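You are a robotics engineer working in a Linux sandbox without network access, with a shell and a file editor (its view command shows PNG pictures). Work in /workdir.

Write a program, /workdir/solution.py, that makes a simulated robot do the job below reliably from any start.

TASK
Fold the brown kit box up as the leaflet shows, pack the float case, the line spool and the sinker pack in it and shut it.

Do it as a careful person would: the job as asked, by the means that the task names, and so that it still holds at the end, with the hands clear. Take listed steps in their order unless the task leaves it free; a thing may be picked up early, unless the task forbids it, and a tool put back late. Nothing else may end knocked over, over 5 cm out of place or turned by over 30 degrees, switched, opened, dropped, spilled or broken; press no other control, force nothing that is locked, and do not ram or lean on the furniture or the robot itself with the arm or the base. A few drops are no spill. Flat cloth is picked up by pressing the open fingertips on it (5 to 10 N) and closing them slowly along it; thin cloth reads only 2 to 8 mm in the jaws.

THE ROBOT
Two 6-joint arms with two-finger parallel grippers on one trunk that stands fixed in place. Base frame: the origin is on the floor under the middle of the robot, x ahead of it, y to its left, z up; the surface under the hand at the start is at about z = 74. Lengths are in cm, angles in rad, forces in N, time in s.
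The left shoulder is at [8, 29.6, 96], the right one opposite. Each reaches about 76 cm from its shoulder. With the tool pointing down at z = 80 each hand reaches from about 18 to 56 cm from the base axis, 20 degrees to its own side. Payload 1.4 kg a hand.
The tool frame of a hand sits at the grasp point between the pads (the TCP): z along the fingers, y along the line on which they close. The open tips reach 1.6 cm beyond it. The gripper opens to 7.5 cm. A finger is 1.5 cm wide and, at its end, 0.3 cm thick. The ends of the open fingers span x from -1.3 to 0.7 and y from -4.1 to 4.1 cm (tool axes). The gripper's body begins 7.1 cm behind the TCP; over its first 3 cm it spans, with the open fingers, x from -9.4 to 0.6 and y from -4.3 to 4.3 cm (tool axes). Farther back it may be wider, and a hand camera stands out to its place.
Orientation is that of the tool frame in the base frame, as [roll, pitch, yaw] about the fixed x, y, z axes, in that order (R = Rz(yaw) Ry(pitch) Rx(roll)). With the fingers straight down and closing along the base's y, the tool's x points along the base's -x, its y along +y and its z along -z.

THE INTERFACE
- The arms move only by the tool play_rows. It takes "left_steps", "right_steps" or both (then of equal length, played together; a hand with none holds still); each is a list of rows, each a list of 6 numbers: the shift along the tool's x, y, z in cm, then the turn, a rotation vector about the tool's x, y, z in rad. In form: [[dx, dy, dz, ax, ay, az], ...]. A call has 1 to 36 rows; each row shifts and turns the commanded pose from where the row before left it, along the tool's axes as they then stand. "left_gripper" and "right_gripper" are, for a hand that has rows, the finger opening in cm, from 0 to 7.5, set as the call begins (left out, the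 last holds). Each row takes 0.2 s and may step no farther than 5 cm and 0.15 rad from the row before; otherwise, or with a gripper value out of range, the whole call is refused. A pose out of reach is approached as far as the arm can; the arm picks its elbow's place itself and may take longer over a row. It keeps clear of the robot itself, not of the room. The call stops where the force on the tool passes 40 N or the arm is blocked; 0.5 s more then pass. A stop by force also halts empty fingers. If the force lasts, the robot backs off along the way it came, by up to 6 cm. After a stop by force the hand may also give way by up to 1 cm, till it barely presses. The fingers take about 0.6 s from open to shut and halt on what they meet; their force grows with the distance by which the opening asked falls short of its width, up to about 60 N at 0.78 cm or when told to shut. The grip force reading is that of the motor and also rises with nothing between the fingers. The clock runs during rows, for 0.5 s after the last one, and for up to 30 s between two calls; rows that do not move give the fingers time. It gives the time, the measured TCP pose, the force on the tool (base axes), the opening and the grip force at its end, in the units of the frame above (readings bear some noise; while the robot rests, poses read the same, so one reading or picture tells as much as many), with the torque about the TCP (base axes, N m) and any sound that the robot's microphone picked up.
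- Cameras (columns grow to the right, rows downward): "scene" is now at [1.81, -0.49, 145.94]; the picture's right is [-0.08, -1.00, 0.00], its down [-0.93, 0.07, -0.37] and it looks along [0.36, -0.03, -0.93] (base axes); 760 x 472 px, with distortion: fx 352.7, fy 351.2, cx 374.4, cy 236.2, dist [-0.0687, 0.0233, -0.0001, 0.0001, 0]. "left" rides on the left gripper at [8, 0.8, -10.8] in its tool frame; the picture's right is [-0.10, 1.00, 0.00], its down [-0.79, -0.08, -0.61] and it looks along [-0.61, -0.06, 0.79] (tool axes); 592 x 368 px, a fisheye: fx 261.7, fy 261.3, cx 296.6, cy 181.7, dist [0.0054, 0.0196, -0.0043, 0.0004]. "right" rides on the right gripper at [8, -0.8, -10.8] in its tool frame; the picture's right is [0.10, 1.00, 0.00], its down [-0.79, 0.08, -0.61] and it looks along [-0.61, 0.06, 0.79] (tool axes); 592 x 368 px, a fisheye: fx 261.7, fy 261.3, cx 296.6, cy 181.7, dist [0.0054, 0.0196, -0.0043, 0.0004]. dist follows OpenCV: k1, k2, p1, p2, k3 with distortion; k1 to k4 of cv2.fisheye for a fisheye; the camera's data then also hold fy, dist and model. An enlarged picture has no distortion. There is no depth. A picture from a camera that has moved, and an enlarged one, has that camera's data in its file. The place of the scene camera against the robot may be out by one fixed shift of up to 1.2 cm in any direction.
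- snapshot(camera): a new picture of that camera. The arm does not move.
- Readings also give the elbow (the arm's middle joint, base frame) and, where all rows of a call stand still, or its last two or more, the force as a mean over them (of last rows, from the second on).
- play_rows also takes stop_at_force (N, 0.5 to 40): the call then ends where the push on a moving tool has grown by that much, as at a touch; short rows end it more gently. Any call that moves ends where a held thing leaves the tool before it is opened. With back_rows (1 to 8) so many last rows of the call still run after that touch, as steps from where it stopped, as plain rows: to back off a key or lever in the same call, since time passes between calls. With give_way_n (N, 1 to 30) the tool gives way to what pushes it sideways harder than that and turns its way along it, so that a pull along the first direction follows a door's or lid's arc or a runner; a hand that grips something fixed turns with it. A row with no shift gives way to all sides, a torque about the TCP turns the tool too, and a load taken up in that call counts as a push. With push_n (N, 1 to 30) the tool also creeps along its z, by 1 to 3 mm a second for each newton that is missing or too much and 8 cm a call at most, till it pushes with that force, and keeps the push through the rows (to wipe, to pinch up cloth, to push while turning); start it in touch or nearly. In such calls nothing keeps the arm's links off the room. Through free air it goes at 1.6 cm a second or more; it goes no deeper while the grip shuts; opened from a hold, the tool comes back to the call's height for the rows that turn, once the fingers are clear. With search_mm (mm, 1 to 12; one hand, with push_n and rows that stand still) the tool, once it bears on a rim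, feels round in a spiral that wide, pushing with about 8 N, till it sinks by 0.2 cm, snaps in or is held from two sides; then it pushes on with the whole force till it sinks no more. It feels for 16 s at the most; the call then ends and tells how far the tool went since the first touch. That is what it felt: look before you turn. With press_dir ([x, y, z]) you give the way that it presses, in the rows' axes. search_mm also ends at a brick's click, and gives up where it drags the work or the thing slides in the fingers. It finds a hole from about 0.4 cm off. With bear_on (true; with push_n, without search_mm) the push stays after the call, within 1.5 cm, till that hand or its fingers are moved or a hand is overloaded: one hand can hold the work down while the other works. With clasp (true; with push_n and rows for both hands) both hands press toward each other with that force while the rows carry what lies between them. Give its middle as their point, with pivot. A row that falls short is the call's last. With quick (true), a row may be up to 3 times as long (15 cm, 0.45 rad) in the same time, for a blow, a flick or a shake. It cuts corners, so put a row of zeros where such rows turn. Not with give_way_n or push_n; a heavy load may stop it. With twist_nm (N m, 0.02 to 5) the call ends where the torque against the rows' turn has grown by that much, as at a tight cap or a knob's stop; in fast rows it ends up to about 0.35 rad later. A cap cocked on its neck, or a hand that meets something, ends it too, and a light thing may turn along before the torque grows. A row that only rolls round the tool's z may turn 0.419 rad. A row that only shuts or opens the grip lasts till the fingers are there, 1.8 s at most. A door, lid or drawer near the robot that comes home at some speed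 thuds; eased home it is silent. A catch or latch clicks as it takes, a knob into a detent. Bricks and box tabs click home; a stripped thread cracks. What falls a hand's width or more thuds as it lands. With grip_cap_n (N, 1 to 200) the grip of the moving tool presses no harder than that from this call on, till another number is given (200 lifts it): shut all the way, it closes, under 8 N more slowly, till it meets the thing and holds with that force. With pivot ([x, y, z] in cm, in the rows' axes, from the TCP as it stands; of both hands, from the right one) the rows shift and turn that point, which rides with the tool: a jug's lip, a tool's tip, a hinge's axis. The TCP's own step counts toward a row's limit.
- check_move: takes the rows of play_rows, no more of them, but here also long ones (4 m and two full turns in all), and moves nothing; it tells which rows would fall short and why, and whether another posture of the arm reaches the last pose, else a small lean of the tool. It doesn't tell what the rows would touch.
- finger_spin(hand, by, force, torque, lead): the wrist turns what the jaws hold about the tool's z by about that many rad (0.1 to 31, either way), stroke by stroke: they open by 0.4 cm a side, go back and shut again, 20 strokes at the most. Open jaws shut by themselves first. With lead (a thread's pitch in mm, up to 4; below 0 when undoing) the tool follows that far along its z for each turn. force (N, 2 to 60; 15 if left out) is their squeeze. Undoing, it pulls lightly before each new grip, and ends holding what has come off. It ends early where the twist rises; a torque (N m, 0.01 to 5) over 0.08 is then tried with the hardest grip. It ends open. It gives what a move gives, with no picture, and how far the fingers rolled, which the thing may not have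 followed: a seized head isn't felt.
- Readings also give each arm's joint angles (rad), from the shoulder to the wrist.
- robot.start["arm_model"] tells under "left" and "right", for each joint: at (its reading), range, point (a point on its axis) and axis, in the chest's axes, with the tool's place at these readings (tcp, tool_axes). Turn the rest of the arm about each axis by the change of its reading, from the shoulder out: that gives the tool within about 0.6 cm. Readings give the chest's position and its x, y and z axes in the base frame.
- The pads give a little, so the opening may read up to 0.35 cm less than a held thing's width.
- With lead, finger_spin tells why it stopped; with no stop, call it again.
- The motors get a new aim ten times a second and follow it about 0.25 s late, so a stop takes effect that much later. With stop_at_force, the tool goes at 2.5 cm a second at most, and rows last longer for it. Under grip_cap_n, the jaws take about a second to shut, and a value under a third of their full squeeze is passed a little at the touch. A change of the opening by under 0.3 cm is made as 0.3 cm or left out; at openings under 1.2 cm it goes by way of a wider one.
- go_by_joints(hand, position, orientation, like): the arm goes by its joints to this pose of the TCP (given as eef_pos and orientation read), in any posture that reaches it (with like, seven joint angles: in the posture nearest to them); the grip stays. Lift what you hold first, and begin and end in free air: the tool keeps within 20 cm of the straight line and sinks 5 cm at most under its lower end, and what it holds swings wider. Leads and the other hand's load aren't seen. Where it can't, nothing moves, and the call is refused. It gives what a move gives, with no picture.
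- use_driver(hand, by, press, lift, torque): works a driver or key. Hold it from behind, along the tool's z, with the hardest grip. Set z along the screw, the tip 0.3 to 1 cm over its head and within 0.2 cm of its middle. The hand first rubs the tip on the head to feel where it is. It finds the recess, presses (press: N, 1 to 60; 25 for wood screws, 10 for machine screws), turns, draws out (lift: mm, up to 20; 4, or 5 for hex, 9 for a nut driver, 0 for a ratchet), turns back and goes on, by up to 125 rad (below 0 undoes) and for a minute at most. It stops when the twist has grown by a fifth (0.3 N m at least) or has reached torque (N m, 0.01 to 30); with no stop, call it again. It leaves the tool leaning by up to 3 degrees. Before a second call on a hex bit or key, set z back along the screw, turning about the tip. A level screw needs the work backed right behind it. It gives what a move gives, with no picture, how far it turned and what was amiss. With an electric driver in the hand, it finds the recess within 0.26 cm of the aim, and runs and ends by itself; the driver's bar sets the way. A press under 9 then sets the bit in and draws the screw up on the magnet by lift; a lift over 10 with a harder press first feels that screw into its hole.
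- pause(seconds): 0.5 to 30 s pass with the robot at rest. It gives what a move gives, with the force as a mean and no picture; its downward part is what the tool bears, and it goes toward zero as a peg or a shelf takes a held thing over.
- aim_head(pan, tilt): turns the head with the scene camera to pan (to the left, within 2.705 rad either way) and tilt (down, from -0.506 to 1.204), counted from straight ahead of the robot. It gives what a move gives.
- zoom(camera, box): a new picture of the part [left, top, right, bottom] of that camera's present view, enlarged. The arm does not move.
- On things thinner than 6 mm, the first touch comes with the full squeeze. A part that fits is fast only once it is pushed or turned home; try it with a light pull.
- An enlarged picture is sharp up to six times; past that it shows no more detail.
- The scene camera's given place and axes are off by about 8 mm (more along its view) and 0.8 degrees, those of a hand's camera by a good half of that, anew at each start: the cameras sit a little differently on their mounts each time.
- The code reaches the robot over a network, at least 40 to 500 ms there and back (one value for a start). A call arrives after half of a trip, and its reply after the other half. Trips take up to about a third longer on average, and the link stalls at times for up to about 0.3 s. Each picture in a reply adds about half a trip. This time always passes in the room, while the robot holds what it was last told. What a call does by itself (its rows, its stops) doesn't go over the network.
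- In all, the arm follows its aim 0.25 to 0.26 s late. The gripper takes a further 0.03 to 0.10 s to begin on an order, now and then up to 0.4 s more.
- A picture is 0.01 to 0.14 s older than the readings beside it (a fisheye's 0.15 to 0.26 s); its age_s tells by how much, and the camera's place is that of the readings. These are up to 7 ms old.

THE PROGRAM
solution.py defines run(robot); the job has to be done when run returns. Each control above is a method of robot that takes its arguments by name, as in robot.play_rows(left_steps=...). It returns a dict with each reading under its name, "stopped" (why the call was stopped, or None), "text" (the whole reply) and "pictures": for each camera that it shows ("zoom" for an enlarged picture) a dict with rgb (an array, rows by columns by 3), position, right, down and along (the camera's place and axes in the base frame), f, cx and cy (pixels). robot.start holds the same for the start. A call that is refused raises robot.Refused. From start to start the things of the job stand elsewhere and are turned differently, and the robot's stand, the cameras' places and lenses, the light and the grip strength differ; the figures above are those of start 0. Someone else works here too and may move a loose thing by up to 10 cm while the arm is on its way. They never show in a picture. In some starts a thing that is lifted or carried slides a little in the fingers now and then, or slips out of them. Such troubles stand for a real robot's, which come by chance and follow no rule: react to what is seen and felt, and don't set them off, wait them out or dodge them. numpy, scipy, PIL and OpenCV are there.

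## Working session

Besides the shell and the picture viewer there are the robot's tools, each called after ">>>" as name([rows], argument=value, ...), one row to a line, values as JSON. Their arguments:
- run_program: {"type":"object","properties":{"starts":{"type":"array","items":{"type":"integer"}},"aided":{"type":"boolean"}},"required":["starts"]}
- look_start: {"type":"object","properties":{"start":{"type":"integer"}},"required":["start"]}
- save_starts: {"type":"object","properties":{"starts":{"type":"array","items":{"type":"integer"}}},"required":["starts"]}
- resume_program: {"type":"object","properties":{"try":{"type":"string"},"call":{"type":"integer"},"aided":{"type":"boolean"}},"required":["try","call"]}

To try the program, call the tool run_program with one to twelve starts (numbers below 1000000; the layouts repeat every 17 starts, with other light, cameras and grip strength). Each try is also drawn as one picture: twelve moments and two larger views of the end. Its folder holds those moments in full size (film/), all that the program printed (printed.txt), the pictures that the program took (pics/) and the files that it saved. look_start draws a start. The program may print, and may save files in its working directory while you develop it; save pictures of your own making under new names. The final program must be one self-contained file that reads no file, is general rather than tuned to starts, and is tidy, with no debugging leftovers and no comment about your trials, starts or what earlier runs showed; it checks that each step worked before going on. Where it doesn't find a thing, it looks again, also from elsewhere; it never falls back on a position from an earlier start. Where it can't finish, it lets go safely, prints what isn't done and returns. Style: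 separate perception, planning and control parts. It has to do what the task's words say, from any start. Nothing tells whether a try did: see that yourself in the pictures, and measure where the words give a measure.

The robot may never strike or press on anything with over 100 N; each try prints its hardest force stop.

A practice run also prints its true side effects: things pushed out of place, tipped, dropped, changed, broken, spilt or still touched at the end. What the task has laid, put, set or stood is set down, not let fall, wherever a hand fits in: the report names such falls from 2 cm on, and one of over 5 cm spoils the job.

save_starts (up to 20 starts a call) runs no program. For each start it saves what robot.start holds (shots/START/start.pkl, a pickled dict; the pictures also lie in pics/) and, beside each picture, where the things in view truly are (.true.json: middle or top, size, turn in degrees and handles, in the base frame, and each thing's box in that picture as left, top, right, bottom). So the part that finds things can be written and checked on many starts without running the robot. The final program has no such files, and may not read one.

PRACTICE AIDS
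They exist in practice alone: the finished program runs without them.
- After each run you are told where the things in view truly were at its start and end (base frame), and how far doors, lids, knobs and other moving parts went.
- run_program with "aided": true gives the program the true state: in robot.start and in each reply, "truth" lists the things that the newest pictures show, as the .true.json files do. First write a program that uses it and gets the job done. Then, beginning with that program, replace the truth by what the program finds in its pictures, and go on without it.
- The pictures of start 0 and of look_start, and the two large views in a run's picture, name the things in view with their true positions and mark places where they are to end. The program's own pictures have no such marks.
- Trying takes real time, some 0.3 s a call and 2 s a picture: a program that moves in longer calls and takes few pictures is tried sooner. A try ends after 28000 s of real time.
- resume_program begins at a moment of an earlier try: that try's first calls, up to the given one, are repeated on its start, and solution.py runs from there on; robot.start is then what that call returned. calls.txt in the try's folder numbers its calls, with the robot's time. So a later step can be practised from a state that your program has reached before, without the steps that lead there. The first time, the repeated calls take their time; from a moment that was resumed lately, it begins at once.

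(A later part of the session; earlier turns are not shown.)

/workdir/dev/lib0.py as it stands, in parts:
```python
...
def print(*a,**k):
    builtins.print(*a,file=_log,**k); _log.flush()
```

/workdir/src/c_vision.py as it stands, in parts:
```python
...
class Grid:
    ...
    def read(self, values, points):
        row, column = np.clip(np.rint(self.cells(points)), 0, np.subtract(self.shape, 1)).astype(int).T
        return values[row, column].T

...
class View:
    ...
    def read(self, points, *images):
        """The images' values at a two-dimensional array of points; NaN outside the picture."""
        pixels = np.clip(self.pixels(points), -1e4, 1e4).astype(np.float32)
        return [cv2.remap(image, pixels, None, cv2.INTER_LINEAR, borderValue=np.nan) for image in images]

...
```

```bash
cd /workdir && cat src/j_steps.py
```

```text
# ======================================================================================
# Control: the steps of the job
# ======================================================================================

class Job(Seeing):

    def locked(self):
        """Whether both tabs of the inner wall have been heard to click."""
        return self.arms.clicks >= 2

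    def recover(self, trouble):
        """Let go, find the things again, and put them elsewhere if the hands did not get at them."""
        self.let_go()
        if self.box is not NO_BOX:
            self.look_anew()
            self.watch_items()
        if isinstance(trouble, NoWay):
            with contextlib.suppress(NoWay):
                if self.locked():
                    self.leave_box()
                else:
                    self.clear_space()
                    self.set_down()

    # ---- handles

    def raise_lid(self):
        """Hold the base down and lift the lid by the flap's cut edge, till it stays clear of the table."""
        for _ in range(8):
            push = plan_push(self.room, self.box)
            if not push:
                break
            self.push_blank(*push)
        press, lift = plan_lid_lift(self.room, self.box)
        arms, hand = self.arms, lift.fork.hand
        self.hold_down(press)
        self.approach(hand, lambda box: lift.pose(box, 0, 1, 4), lift.OPENING)
        box = self.box

        def lifting(angle, along, across, beyond=0.0):
            force = lift.bent(box, angle).place("lid")[1] @ vec(0, -along, across)
            return arms.pushing(hand, lift.pose(box, angle, beyond), force, lift.on_tool)

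        def on_edge():
            return np.linalg.norm(box.local(arms.tip(hand, lift.on_tool))[1:] - (13.26, 0)) > 17.75

        for down in (7, 9, 11, 13):
            arms.follow(hand, [lift.pose(box, 0, 1, height) for height in TOUCH_DOWN]
                        + [lifting(0, 0, -force, 1) for force in np.linspace(0, down, 4)])
            arms.go(hand, lifting(0, down / 3, -down, -0.4), rows=5)
            arms.go(hand, lifting(0, 9, 1 - down), rows=5)
            if on_edge():
                arms.go(hand, lifting(0, 8, 0), rows=2)
                arms.follow(hand, [lifting(angle, 7, angle / 7) for angle in (0.5, 1, 2, 3, 5, 7, 9)])
                if on_edge():
                    break
            arms.go(hand, shifted(arms.pose(hand), 4 * UP))
        else:
            raise Trouble("the fingertip does not catch the flap's edge")
        arms.follow(hand, [lifting(angle, 7, 1.5) for angle in np.linspace(11, lift.TOP, 17)])
        arms.follow(hand, [lifting(angle, 3.5, 0) for angle in np.linspace(lift.TOP, lift.LET_GO + 2, 8)]
                    + [lift.pose(box, lift.LET_GO, 1.5), lift.pose(box, lift.LET_GO, 1.5, 4)])
        self.box = box.folded({"lid": 13})
        self.let_up()
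        self.look(hand)
        if self.box.angles["back"] + self.box.angles["lid"] < LEAST_LIFT:
            raise Trouble("the lid has not come up")

    def hold_flap(self):
        """The flap is the box's handle till the ears are in."""
        hand = lid_hand(self.box)
        if hand not in self.grips:
            if self.box.angles["back"] + self.box.angles["lid"] < LEAST_LIFT:
                self.raise_lid()
            self.take(*plan_handle(self.room, self.box))
        return self.grips[hand]

    def hold_front(self):
        """The double front wall is the box's handle from then on."""
        hand = other(lid_hand(self.box))
        if hand not in self.grips:
            self.take(plan_front_handle(self.room, self.box), 0)
        return self.grips[hand]

    # ---- folding

    def fold_side_wall(self, side):
        handle, panel = self.hold_flap(), SIDE[side]
        place, grip, steep, up, down = plan_side_wall(self.room, self.box.folded(CARRIED), handle, side)
        self.bring(place)
        self.bring(place.rolled(side, up))
        self.take(grip, steep)
        self.crease(place.rolled(side, (up + down) / 2).folded({panel: 85}), place.rolled(side, down).folded({panel: overfold(panel)}))
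        self.release(grip.hand)
        self.bring(place.folded({panel: SIDE_REST}))
        self.check_fold(panel, 70)

    def roll_in(self, grip, steep):
        """Fold an ear or a wing by rolling the hand that pinches it."""
        self.take(grip, steep)
        box, over = self.box, overfold(grip.panel)
        self.crease(rolled_in(box, grip.panel, 0.6 * over - 2), rolled_in(box, grip.panel, over))

    def release_ear(self, hand):
        wall = PANELS[self.grips[hand].panel][0]
        self.release(hand)
        self.box = self.box.folded({wall: SIDE_REST})

    def fold_front_ear(self, ear):
        place, grip, steep = plan_rolling_in(self.room, self.box.folded(LOWERED), self.hold_flap(), ear)
        self.bring(place)
        self.roll_in(grip, steep)
        self.release(grip.hand)

    def set_down(self):
        handle = self.hold_flap()
        place = plan_rest_place(self.room, self.box.folded(LOWERED), handle)
        self.bring(place)
        self.carry(place.folded({"lid": 8, "flap": 32}))
        self.release(handle.hand)
        self.box = self.box.folded({"lid": 12, "flap": 20})
        self.look(handle.hand)

    def fold_back_ear(self, ear):
        """The hand keeps hold of the ear."""
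        hand = lid_hand(self.box)
        if hand in self.grips:
            self.release_ear(hand)
        press, ways = plan_back_ears(self.room, self.box, self.press)
        if not self.press:
            self.hold_down(press)
        self.roll_in(*ways[ear])

    def raise_front(self):
        """One hand tips the box by a back ear, so that the other gets hold of the front's free edge and folds it up."""
        hand = lid_hand(self.box)
        if hand not in self.grips:
            self.take(*plan_ear_handle(self.room, self.box))
        if self.press:
            self.let_up()
        clamp, grip, _ = plan_front(self.room, self.box)
        flat = self.box
        self.travel(grip.hand, backed(grip.steep(flat.pitched(PITCH), 20), 6), grip.opening(20))
        self.carry(flat.pitched(PITCH))
        self.take(grip, 20)
        self.carry(flat.folded(FRONT_HELD))
        self.release_ear(hand)
        self.clamp(clamp)
        self.crease(self.box.folded(FRONT_LET_GO), self.box.folded(FRONT_UP))
        self.release(grip.hand)
        self.box = self.box.folded({"front": 51, "top": 2, "inner": 2})
        self.check_fold("front", 35)

    def lock_front(self):
        """Roll the wall top and the inner wall over the ears till the tabs click, and keep hold of the double wall."""
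        if self.locked():
            return
        clamp, _, way = plan_front(self.room, self.box, self.press)
        arms, hand, fork = self.arms, way.fork.hand, way.fork
        if not self.press:
            self.clamp(clamp)
        if self.box.angles["top"] > way.ROLLED:
            self.catch_inner_wall(way)
        else:
            self.roll_inner_wall(way)
        for _ in range(3):
            self.crease_top(way)
            self.seat_tabs(way)
            if self.locked():
                break
        else:
            raise Trouble("the tabs have not clicked")
        self.box = self.box.folded(FRONT_DONE)
        handle = Grip(hand, "front", 0, -fork.lean, -fork.facing, 3.0)
        arms.hold_still(hand, 1, grip=2.9, grip_cap_n=200)
        arms.go(hand, handle.pose(self.box), rows=3)
        arms.hold_still(hand, 1, grip=0)
        self.grips[hand] = handle
        self.let_up()

    def bear(self, way, front, tilt, height, opening, inward, down):
        """Stand astride the front wall, and push inward and down with these forces."""
        pose, hand = way.astride(self.box, tilt, height, opening, front), way.fork.hand
        self.arms.go(hand, self.arms.pushing(hand, pose, self.box.way(0, inward, -down)), rows=3, grip=opening, grip_cap_n=200)

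    def roll_inner_wall(self, way):
        arms, hand = self.arms, way.fork.hand
        self.approach(hand, lambda box: way.pose(box, 0, 3), way.OPENING)
        box, self.box = self.box, self.box.folded(FRONT_SPRUNG)
        arms.follow(hand, [way.pose(box, 0, off) for off in (3, 2, 1)]
                    + [arms.pushing(hand, way.pose(box, stage), way.force(box, stage), way.on_tool) for stage in np.linspace(0, 3, 25)])

    def catch_inner_wall(self, way):
        hand = way.fork.hand
        self.approach(hand, lambda box: backed(way.catching(box, box.angles["front"] - 12), 3), 7.5)
        self.arms.go(hand, way.catching(self.box, self.box.angles["front"] - 12), rows=3)
        for front, tilt, opening, inward, down in ((70, 45, 7.5, 3, 0), (90, 45, 7.5, 7, 0), (90, 38, 5.8, 7, 0), (90, 30, way.OPENING, 5, 4)):
            self.bear(way, front, tilt, 3.9, opening, inward, down)

    def crease_top(self, way):
        """Overfold the wall's top.  The ears stand a little high and stop it; rocking under the load settles them."""
        for height, opening in ((4.0, 3.6), (4.35, 2.9), (4.7, way.NARROW)):
            self.bear(way, 90, 30, height, opening, 3, 8)
        for down in (12, 15, 18, 20):
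            self.bear(way, 78, 30, 4.5, way.NARROW, -2, down)
            self.bear(way, 90, 30, 4.4, way.NARROW, 4, down)
        for tilt, height in ((20, 3.5), (10, 2.9)):
            self.bear(way, 90, tilt, height, 2.6, 4, 12)
        self.arms.wait(5)

    def seat_tabs(self, way):
        """Squeeze the inner wall up to the front wall, so that its tabs come over their slots, and press it down till they click."""
        arms, hand, box = self.arms, way.fork.hand, self.box

        def press(pose, *forces):
            for force in forces:
                if not self.locked():
                    arms.go(hand, arms.pushing(hand, pose, -force * UP), rows=3)
            arms.go(hand, arms.pose(hand), rows=2)

        for _ in range(4):
            self.bear(way, 90, 0, 1.6, 3.3, 2, 5)
            arms.go(hand, way.astride(box, 0, 1.6, 1.0), rows=3, grip=2.2)
            arms.hold_still(hand, 1, grip=0)
            if arms.opening(hand) < 1.1 and not self.locked():
                arms.hold_still(hand, 1, grip=0, grip_cap_n=10)
                press(shifted(arms.pose(hand), -0.3 * UP), 10, 15)
                if not self.locked():
                    arms.follow(hand, [way.astride(box, tilt, 3.2, way.GAP) for tilt in (0, way.TILT)], way.GAP, grip_cap_n=200)
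                    press(way.astride(box, way.TILT, 2.6, way.GAP), 12, 20, 27)
            if self.locked():
                return

    def fold_by_flap(self, over, let_go, rest, pull=0):
        place, grip, steep = plan_flap_grip(self.room, self.box, self.hold_front(), (over, let_go))
        self.bring(place)
        self.take(grip, steep)
        self.crease(self.box.folded(let_go), self.box.folded(over), pull)
        self.release(grip.hand)
        self.box = self.box.folded(rest)
        self.look(grip.hand, back=12, lid=12)

    def raise_back_wall(self):
        self.fold_by_flap(BACK_UP, BACK_LET_GO, BACK_REST, pull=9)
        if self.box.angles["back"] < 12:
            raise Trouble("the back wall has not come up")

    def fold_wing(self, wing):
        place, grip, steep = plan_rolling_in(self.room, self.box, self.hold_front(), wing)
        self.bring(place)
        self.roll_in(grip, steep)
        self.release(grip.hand)
        self.check_fold(wing, 80)

    def fold_flap(self):
        lid = {name: self.box.angles[name] for name in ("back", "lid")}
        self.fold_by_flap(FLAP_OVER, {**lid, "flap": 72}, {**lid, "flap": 66})
        self.check_fold("flap", 45)

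    def leave_box(self):
        handle = self.hold_front()
        self.bring(plan_last_place(self.room, self.box, handle))
        self.release(handle.hand, 3.0)
        self.look(handle.hand)

    # ---- packing

    def reach_for(self, name, lay):
        """Bring a hand over an item and make sure that it still lies there; returns the Pick and the turn at its goal."""
        room, unseen = self.room, None
        if name not in room.items:
            self.locate(name)
        for _ in range(5):
            item = room.items[name]
            pick, turned = plan_item(room, self.box, item, lay)
            self.park(other(pick.hand))
            self.travel(pick.hand, pick.pose(item, 7), 7.5)
            if not self.look_at_item(name, pick.hand) and not (unseen and unseen.matches(item)):
                unseen = item
                self.park(pick.hand)
                self.locate(name)
            elif room.items[name].matches(item):
                return pick, turned
        raise Trouble(f"the {name} does not stay in its place")

    def move_item(self, name, lay):
        """Pick an item up and set it down at its goal, which `lay(box, turned)` gives."""
        pick, turned = self.reach_for(name, lay)
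        arms, room, hand, item = self.arms, self.room, pick.hand, self.room.items[name]
        arms.follow(hand, [pick.pose(item, height) for height in (7, 5, 3, 1.5, 0.6, 0, 0)])
        arms.hold_still(hand, 1, grip=0, grip_cap_n=25)
        self.check_item(hand, item)
        self.cargo, room.loads[hand] = (pick, item), pick.load(room.items.pop(name))
        arms.follow(hand, [pick.pose(item, height) for height in (0.5, 1.5, 3, 4)])
        self.check_item(hand, item)
        high = 7 if self.inside(lay(self.box, turned)) else 4
        self.approach(hand, lambda box: pick.pose(lay(box, turned), high), None)
        self.check_item(hand, item)
        self.lay_item(pick, lay(self.box, turned), high)
        if not self.look_at_item(name, hand):
            self.park(hand)
            self.watch_items()

    def clear_space(self):
        """Set aside the items that lie where the box is to be folded."""
        for name, spot in plan_clearing(self.room, self.box).items():
            with contextlib.suppress(NoWay):
                self.move_item(name, lambda box, turned: Item(name, *spot, turned))

    def pack(self, name):
        room = self.room
        self.watch_items()
        if name not in room.items:
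            self.locate(name)
        if not self.inside(room.items[name]):
            self.move_item(name, functools.partial(in_box, name, plan_slot(room, self.box, name, self.packed)))
        if not self.inside(room.items[name]):
            raise Trouble(f"the {name} is not in the box")
        item = room.items.pop(name)
        self.packed[name] = (*self.box.local(item.centre)[:2], item.yaw - self.box.yaw)

    # ---- shutting

    def shut(self):
        way = plan_shutting(self.room, self.box)
        self.approach(way.pusher.hand, lambda box: way.raising(way.pusher, box, way.overhang(box)), way.AJAR)
        self.approach(way.tucker.hand, lambda box: way.backing(way.tucker, box, 2.5), 0)
        self.sweep_lid(way)
        self.tuck_flap(way)
        self.press_lid(way)

    def pushing_lid(self, way, lid, backing=0.0):
        """The pusher's aim with the lid at this angle, while it backs the box with a force."""
        force = 2.6 * self.box.folded({"back": 90, "lid": lid}).place("lid")[1][:, 2] + self.box.way(0, -backing, 0)
        return self.arms.pushing(way.pusher.hand, way.pushing(way.pusher, self.box, lid), force, way.on_pusher)

    def sweep_lid(self, way):
        """Push the back wall up against the other hand, spread the jaws onto the lid, and turn it down till the wings are in."""
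        arms, box, pusher, tucker = self.arms, self.box, way.pusher, way.tucker

        def backing(force):
            return arms.pushing(tucker.hand, way.backing(tucker, box), box.way(0, force, 0), way.on_tucker)

        def raising(off, opening, force):
            return arms.pushing(pusher.hand, way.raising(pusher, box, off, opening), box.way(0, -force, 0), pusher.on_tool(opening / 2))

        arms.go(tucker.hand, backing(0), rows=4)
        arms.go(pusher.hand, raising(7, way.AJAR, 0), step=1.5)
        shares = np.r_[np.linspace(0, 1, 15), 1]
        arms.play({pusher.hand: [raising(7 - 7 * share, way.AJAR, 7 * share) for share in shares],
                   tucker.hand: [backing(7 * share) for share in shares]})
        if box.local(arms.tip(pusher.hand))[1] - box.local(arms.tip(tucker.hand))[1] > 17.8:
            raise Trouble("the back wall does not come up")
        for opening in (4, 5.2, 6.4, 7.5):
            arms.go(pusher.hand, raising(0, opening, 7), grip=opening)
        arms.follow(pusher.hand, [self.pushing_lid(way, lid, 5.5) for lid in np.linspace(way.SPREAD, way.RAISED, 18)])
        arms.play({pusher.hand: [self.pushing_lid(way, way.RAISED, force) for force in (4, 2, 0, 0)],
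                   tucker.hand: [backing(force) for force in (5, 3, 1, 0)]})
        self.box = box.folded({"back": 90, "lid": way.RAISED + 2})
        self.look(tucker.hand, back=1)
        if self.box.angles["lid"] < way.RAISED - 10:
            raise Trouble("the wings have not gone in")

    def tuck_flap(self, way):
        """Push the flap in past the front wall, and lower the lid till the flap is caught behind that wall."""
        arms, box, pusher, tucker = self.arms, self.box, way.pusher, way.tucker
        bent, tucked = box.folded({"flap": way.TUCKED["flap"]}), box.folded(way.TUCKED)

        def tucking(state, force):
            return arms.pushing(tucker.hand, way.tucking(tucker, state), force * state.place("flap")[1][:, 2], way.on_tucker)

        arms.follow(tucker.hand, [way.backing(tucker, box, 2.5), way.tucking(tucker, box, 2), way.tucking(tucker, box, 0.5)])
        shares = np.linspace(0, 1, 9)[1:]
        arms.play({pusher.hand: [self.pushing_lid(way, way.RAISED, 3.5 * share) for share in shares],
                   tucker.hand: [tucking(box.toward(bent, share), 3.5 * share) for share in shares]})
        arms.play({pusher.hand: [self.pushing_lid(way, way.RAISED + (80 - way.RAISED) * share, 3.5) for share in shares],
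                   tucker.hand: [tucking(bent.toward(tucked, share), 3.5) for share in shares]})
        arms.go(pusher.hand, self.pushing_lid(way, 85, 3.5), rows=3)
        arms.play({pusher.hand: [self.pushing_lid(way, 85, force) for force in (3, 2, 1, 0)],
                   tucker.hand: [tucking(tucked, force) for force in (2, 1, 0)] + [shifted(way.tucking(tucker, tucked, 2), UP)]})
        self.box = box.folded({"lid": 86, "flap": 90})

    def press_lid(self, way):
        arms, box, tucker = self.arms, self.box, way.tucker
        arms.follow(tucker.hand, [shifted(arms.aim[tucker.hand], 4 * UP), way.pressing(tucker, box, 4)])
        self.look(tucker.hand, back=1, flap=15)
        if self.box.angles["lid"] < 78:
            raise Trouble("the flap has not gone in")
        arms.go(tucker.hand, way.pressing(tucker, box, 0), rows=5)
        arms.go(tucker.hand, arms.pushing(tucker.hand, way.pressing(tucker, box, 0), -7 * UP), rows=4)
        self.withdraw(way.pusher.hand, box.way(0, 3, 6))
        arms.wait(8)
        arms.follow(tucker.hand, [way.pressing(tucker, box, height) for height in (0, 1, 3, 6)])
        arms.wait(3)
        self.box = box.folded({"lid": 90})
        self.look(tucker.hand, back=3)
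        if self.box.angles["back"] + self.box.angles["lid"] < 175:
            raise Trouble("the lid does not stay shut")

    def steps(self):
        """(what, how) pairs, in their order."""
        def each(words, method, *things):
            return [(words.format(thing), functools.partial(method, thing)) for thing in things]

        return [("find the things", self.survey),
                ("make room for folding", self.clear_space),
                *each("fold side wall {:+}", self.fold_side_wall, 1, -1),
                *each("fold {}", self.fold_front_ear, "front ear+", "front ear-"),
                ("set the box down", self.set_down),
                *each("fold {}", self.fold_back_ear, "back ear+", "back ear-"),
                ("fold the front wall", self.raise_front),
                ("lock the inner wall", self.lock_front),
                ("fold the back wall", self.raise_back_wall),
                *each("fold {}", self.fold_wing, "wing+", "wing-"),
                ("fold the flap", self.fold_flap),
                ("put the box ready for packing", self.leave_box),
                *each("pack the {}", self.pack, *Item.SIZES),
                ("shut the lid", self.shut)]
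```

```bash
cd /workdir && ls runs/083_start118 && sed -n 1,200p runs/083_start118/log.txt | grep -n '' | sed -n '28,75p' | cut -c1-200; cat runs/083_start118/printed.txt | tail -8 | cut -c1-300
```

```text
cal.pkl
calls.txt
film
film.png
log.txt
looks.pkl
pics
printed.txt
solution.py
states.pkl
28:  #43 105s r21[25.3 38.9 7.2] F[-1 -0 -0] w7.5/0 
29:  item #44 sinker 0.77 True [42.7 -27.9] 99 true [42.8 -27.9 74.9] -82.0
30:  #45 107s r7[25.3 38.5 0.5] F[-1 0 -0] w7.5/0 
31:  #46 110s r1[25.3 38.5 0.5] F[1 -1 -1] w4.4/21 
32:  #47 111s r4[25.6 38.5 4.4] F[2 -1 1] w4.4/22 
33:  #48 113s r7[20.5 48.1 4.4] F[-2 0 1] w4.4/21 
34: look #51 mis3 err [-0.1 0.0 0.0][-0 -0 -0]  | prior [-0.1 -0.1 0.0][0 0 -0] 
35:  #52 116s r7[20.2 48.2 0.6] F[-1 -0 -1] w4.4/21 
36:  #53 117s r2[20.0 48.4 0.5] F[0 -0 -0] w5.2/0 
37:  #54 118s r5[19.9 48.4 8.2] F[-1 1 1] w5.2/0 
38:  item #55 sinker 0.79 True [52.0 -34.0] 90 true [52.1 -33.8 74.9] -90.0
39:== 2 fold side wall +1 #55 118s (45.6,18.1,210)  B[45.5 18.1]210
40:  #56 126s l15[-15.5 6.7 4.4] F[-3 1 -1] w0.0/42 
41: look #59 mis0 err [-0.0 0.1 -0.0][0 0 -0]  | prior [-0.0 0.0 0.0][0 0 0] 
42:  #60 132s l26[-13.8 6.0 -0.1] F[-1 1 -1] w0.0/41  B[35.8 12.5]211
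43:  #61 133s l4[-14.3 6.8 4.4] F[-1 -0 1] w0.0/41  B[35.8 12.4]211
44: look #64 mis8 err [-0.1 -0.1 -0.0][0 0 -0]  | prior [0.7 -0.0 0.0][0 0 -1] 
45:  #65 138s l20[0.1 0.0 3.0] F[-1 -0 -1] w0.0/42 
46: look #68 mis0 err [-0.0 -0.1 -0.0][-0 0 0]  | prior [-0.1 -0.0 0.0][0 0 -0] 
47:  #69 140s l5[0.2 -0.0 0.4] F[-1 1 0] w0.0/42 
48:  #70 141s l4[0.6 -0.6 -0.1] F[1 -1 1] w0.0/0 
49:!! 70 stopped in row 3 (left hand): the force on the tool passed its limit at 40 N (the readings are from after the  [1 -1 -1] [-0 -0 -0]
50:trouble: stopped in row 3 (left hand): the force on the tool passed its limit at 40 N (the readings are from after the stop); the commanded pose is now the measured one
51:  #71 142s r1[9.5 48.1 8.2] F[-0 1 -1] w5.2/0 
52:  #72 143s r3[9.6 48.0 12.6] F[1 -1 0] w5.2/0 
53:  #73 144s l1[0.5 -0.7 0.2] F[-1 -0 1] w0.0/0 
54:  #74 145s l3[0.6 -0.9 4.7] F[-1 -1 1] w0.0/0 
55:  #75 150s l23[-5.1 -31.6 24.2] F[0 0 1] w0.0/0 
56:  #76 155s r21[38.0 40.7 24.6] F[1 -0 0] w5.2/0 
57: look #79 mis3 err [-0.0 -0.1 0.0][0 -0 0]  | prior [-0.0 -0.1 0.0][0 0 0] 
58:  item #80 float  0.68 True [43.3 42.7] 3 true [43.2 42.5 74.9] 2.0
59:  item #80 line s 0.84 True [58.9 41.7] 0 true [58.7 41.5 74.8] -101.0
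60:  item #80 sinker 0.79 True [52.1 -33.7] 90 true [52.1 -33.8 74.9] -90.0
61:  #81 161s l23[0.2 -0.0 2.6] F[-0 0 -0] w0.0/0 
62: look #84 mis0 err [-0.0 -0.1 -0.0][-0 -0 0]  | prior [-0.0 -0.1 0.0][0 0 0] 
63:  #85 163s l5[0.0 -0.1 0.8] F[0 -1 -0] w0.0/0 
64:  #86 164s l4[0.9 -1.1 -0.4] F[-0 -0 -17] w0.0/0 
65:  #87 168s r14[-0.4 32.2 4.3] F[-2 1 -0] w3.0/0 
66: look #89 mis0 err [-0.0 -0.2 -0.0][0 -0 -0] I+4 | prior [-0.0 -0.1 0.0][0 0 0] 
67:  #90 170s r9[-0.2 32.2 0.2] F[-0 -0 -8] w3.0/0 
68:  #91 172s r5[-0.3 31.9 0.2] F[-1 -4 -5] w3.0/2 
69:  #92 173s r5[-0.2 30.7 0.3] F[1 -10 -5] w3.0/4 
70:  #93 174s r2[-0.4 30.8 0.5] F[-2 -6 0] w3.0/4 
71:  #94 176s r7[-0.3 30.4 4.3] F[-0 -7 -1] w3.0/3 B=4 L=7
72:  #95 180s r17[-0.3 24.2 14.1] F[-4 -5 -4] w3.0/3 B=-0 L=48 fl=4 B[35.7 12.5]211
73:  #96 183s r10[-0.5 31.5 12.5] F[3 -0 0] w3.0/0 L=16 fl=1
74:  #97 184s l2[0.6 -1.1 0.6] F[0 -1 1] w0.0/0 
75:  #98 185s l3[0.7 -1.4 5.0] F[-0 1 1] w0.0/0 
```

```bash
cd /workdir && cat src/d_kin.py && grep -n "PINNING" src/*.py
```

```text
# ======================================================================================
# Planning: kinematics
# ======================================================================================

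class Kinematics:
    """One arm: a base joint, three parallel pitch joints, a wrist yaw and a roll."""

    JOINTS = [0, 1, 3, 4, 5, 6]
    STIFFNESS = vec(80, 80, 80, 10, 10, 10) * 100     # N cm / rad

    def __init__(self, start, hand):
        model, chest = start["arm_model"][hand], np.array(start["chest axes"]).T
        origin = np.array(start["chest position"])
        self.limits, self.mount = np.array(model["range"])[self.JOINTS], (np.zeros(3), np.eye(3))
        self.points = np.array(model["point"])[self.JOINTS] @ chest.T + origin
        self.axes = np.array([unit(chest @ a) for a in np.array(model["axis"])[self.JOINTS]])
        self.tool = (chest @ model["tcp"] + origin,
                     Rotation.from_matrix(chest @ np.array(model["tool_axes"]).T).as_matrix())
        self.tool, self.points, self.axes = self.chain(-np.array(model["at"])[self.JOINTS])
        self.wrist = self.points[4] + self.axes[4] * (self.axes[4] @ (self.points[5] - self.points[4]))
        ahead = unit(cross(self.axes[1], UP))
        self.plane = np.column_stack([ahead, cross(UP, ahead), UP])
        self.in_plane = [complex(*((p - self.points[0]) @ self.plane)[[2, 0]]) for p in (*self.points[1:4], self.wrist)]

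    def chain(self, q):
        """Tool pose, and a point and the direction of each joint's axis."""
        (t, R), points, axes = self.mount, np.zeros((6, 3)), np.zeros((6, 3))
        for i in range(6):
            points[i], axes[i] = R @ self.points[i] + t, R @ self.axes[i]
            step = rot(axes[i] * q[i])
            R, t = step @ R, step @ (t - points[i]) + points[i]
        return (R @ self.tool[0] + t, R @ self.tool[1]), points, axes

    @property
    def drift(self):
        """How far the arm's foot stands from where the robot takes it to be."""
        return self.mount[0] + self.mount[1] @ self.points[0] - self.points[0]

    def pose(self, q):
        return self.chain(q)[0]

    def solve(self, pose):
        """Elbow-up joint angles of a tool pose, and their least distance from a limit (rad; 12 cm of stretch count as 1)."""
        D = self.mount[1].T @ pose[1] @ self.tool[1].T
        wrist = (pose[0] - self.mount[0]) @ self.mount[1] + D @ (self.wrist - self.tool[0]) - self.points[0]
        F = self.plane
        x, y, z = wrist @ F
        heading = np.arctan2(y, x)
        M = rot(-UP * heading) @ F.T @ D @ F
        s = np.sign(self.axes[4] @ F[:, 0])
        yaw = np.arccos(np.clip(M[1, 1], -1, 1))
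        pitch, roll = np.arctan2(s * M[0, 1], s * M[2, 1]), np.arctan2(s * M[1, 0], -s * M[1, 2])
        shoulder, elbow, joint, centre = self.in_plane
        upper, fore = elbow - shoulder, joint - elbow
        span = complex(z, np.hypot(x, y)) - (centre - joint) * np.exp(1j * pitch) - shoulder
        cosine = (abs(span) ** 2 - abs(upper) ** 2 - abs(fore) ** 2) / (2 * abs(upper) * abs(fore))
        bend = np.arccos(np.clip(cosine, -1, 1))
        q2 = bend - np.angle(fore / upper)
        q1 = np.angle(span / (upper + fore * np.exp(1j * q2)))
        q = vec(heading * np.sign(self.axes[0] @ UP), q1, q2, pitch - q1 - q2, yaw, roll)
        q = (q + np.pi) % (2 * np.pi) - np.pi
        room = min((q - self.limits[:, 0]).min(), (self.limits[:, 1] - q).min())
        return q, min(room, (abs(upper) + abs(fore) - 0.3 - abs(span)) / 12)

    def pushing(self, pose, force, at=None):
        """The aim under which the soft arm stands at `pose` and exerts `force` at `at`."""
        q, _ = self.solve(pose)
        before, points, axes = self.chain(q)
        at = pose[0] + 1.6 * pose[1][:, 2] if at is None else at
        return carried(pose, before, self.pose(q + np.cross(axes, at - points) @ force / self.STIFFNESS))


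class Calibration:
    """An arm's errors: the zeros of its joints, the shift and turn of its camera, and the shift and tilt of its mount.

    The mount's shift is counted from that with which the tool's place reads right in the middle of its range."""

    SPREAD = np.repeat([0.005, 0.012, 0.05, 0.35, 0.006, 0.25, 0.012], [1, 2, 3, 3, 3, 3, 2])
    CAMERA, MIDDLE = vec(8, 0, -10.8), vec(0, 0.6, 1.6, 0.94, 1.57, 0)

    def __init__(self, model, errors=0 * SPREAD):
        self.model, self.errors, self.zeros, self.arm = model, errors, errors[:6], copy.copy(model)
        tilt = rot((*errors[15:], 0))
        self.arm.mount = model.pose(self.MIDDLE)[0] + errors[12:15] - tilt @ model.pose(self.MIDDLE + self.zeros)[0], tilt
        self.arm.limits = model.limits + self.zeros[:, None]

    def true(self, read, joints):
        return carried(read, self.model.pose(joints), self.arm.pose(joints + self.zeros))

    def read(self, pose, q, ahead):
        """What a true pose with the true joint angles `q` reads as, with the joints turned on by `ahead`."""
        return carried(pose, self.arm.pose(q), self.model.pose(q - self.zeros + ahead))

    def view(self, read, joints):
        """The motion (shift, rotation) that takes what the camera sees at these readings to where it is."""
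        p, R = self.true(read, joints)
        D = R @ rot(self.errors[9:12]) @ read[1].T
        return p + R @ (self.CAMERA + self.errors[6:9]) - D @ (read[0] + read[1] @ self.CAMERA), D


def calibrate(models, sightings, box, doubt=(1, 1, 0.015)):
    """Both arms' calibrations and the box's place, from (hand, read pose, joints, box as seen) sightings."""
    def unpack(x):
        arms = {hand: Calibration(models[hand], errors) for hand, errors in zip(HANDS, x[:-3].reshape(2, -1))}
        return arms, box.moved((*x[-3:-1], 0), rot(UP * x[-1]))

    def misfit(x):
        arms, place = unpack(x)
        rows = []
        for hand, read, joints, seen in sightings:
            shift, D = arms[hand].view(read, joints)
            near = vec(*box.local(read[0])[:2], 0)
            rows += [(shift + D @ seen.point(*near) - place.point(*near)) / 0.15,
                     np.degrees(rotvec(D @ seen.R @ place.R.T)) / 0.4]
        return np.concatenate(rows + [x / spread])

    spread = np.r_[Calibration.SPREAD, Calibration.SPREAD, doubt]
    result = least_squares(misfit, 0 * spread, x_scale=spread, loss="soft_l1", max_nfev=15)
    return (*unpack(result.x), np.linalg.norm(result.fun[:-len(spread)].reshape(-1, 6), axis=1))
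src/e_plan.py:15:PINNING = 21                                       # N with which a hand holds the box down
src/e_plan.py:71:        return not Stance(self.kinematics, self.kinematics.pushing(self.pose, -PINNING * UP)).allowed()
src/h_job.py:140:        arms.go(hand, arms.pushing(hand, press.pose(self.box), -PINNING * UP, press.on_tool), rows=4)
src/h_job.py:146:        self.arms.go(grip.hand, self.arms.pushing(grip.hand, grip.pose(self.box), -PINNING * UP), rows=4)
```

```bash
cd /workdir && cat runs/083_start118/printed.txt | head -20; sed -n '66,73p' runs/083_start118/calls.txt | cut -c1-400; ls runs | tail -15; grep -l "passed its limit" runs/08*/log.txt runs/07*/log.txt
```

```text
66 138.3 s zoom
67 138.4 s snapshot
68 138.4 s snapshot
69 140.1 s play_rows
70 141.1 s play_rows
71 141.9 s play_rows
72 143.1 s play_rows
73 143.8 s play_rows
081_start108
081_start109
081_start110
081_start111
082_start105
083_start102
083_start105
083_start108
083_start112
083_start113
083_start114
083_start115
083_start116
083_start117
083_start118
runs/083_start118/log.txt
```

```bash
cd /workdir && cat src/[a-z]_*.py > /tmp/final.py && python3 -m py_compile /tmp/final.py && awk '{ if (length($0) > 150) print FILENAME": "FNR": "length($0) }' /tmp/final.py; python3 -m pyflakes /tmp/final.py 2>&1 | head; python3 - <<'E'
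import re,ast,collections
s=open('/tmp/final.py').read()
t=ast.parse(s)
names=set()
for n in ast.walk(t):
    if isinstance(n,(ast.FunctionDef,ast.ClassDef)): names.add(n.name)
    if isinstance(n,ast.Name) and isinstance(n.ctx,ast.Store): names.add(n.id)
    if isinstance(n,ast.Attribute) and isinstance(n.ctx,ast.Store): names.add(n.attr)
c=collections.Counter(re.findall(r'\w+',s))
print([n for n in names if c[n]<2])
print(len(s), s.count('\n'))
print([l for l in s.splitlines() if re.search(r'print\(|open\(|truth|pickle|start \d|run \d|TODO|debug',l)])
E
```

```text
/tmp/final.py: 1582: 151
python3.13: No module named pyflakes
['run']
130187 2607
['            print(f"trouble: {trouble}")', '        print("not done:", "; ".join(what for what, _ in steps))']
```

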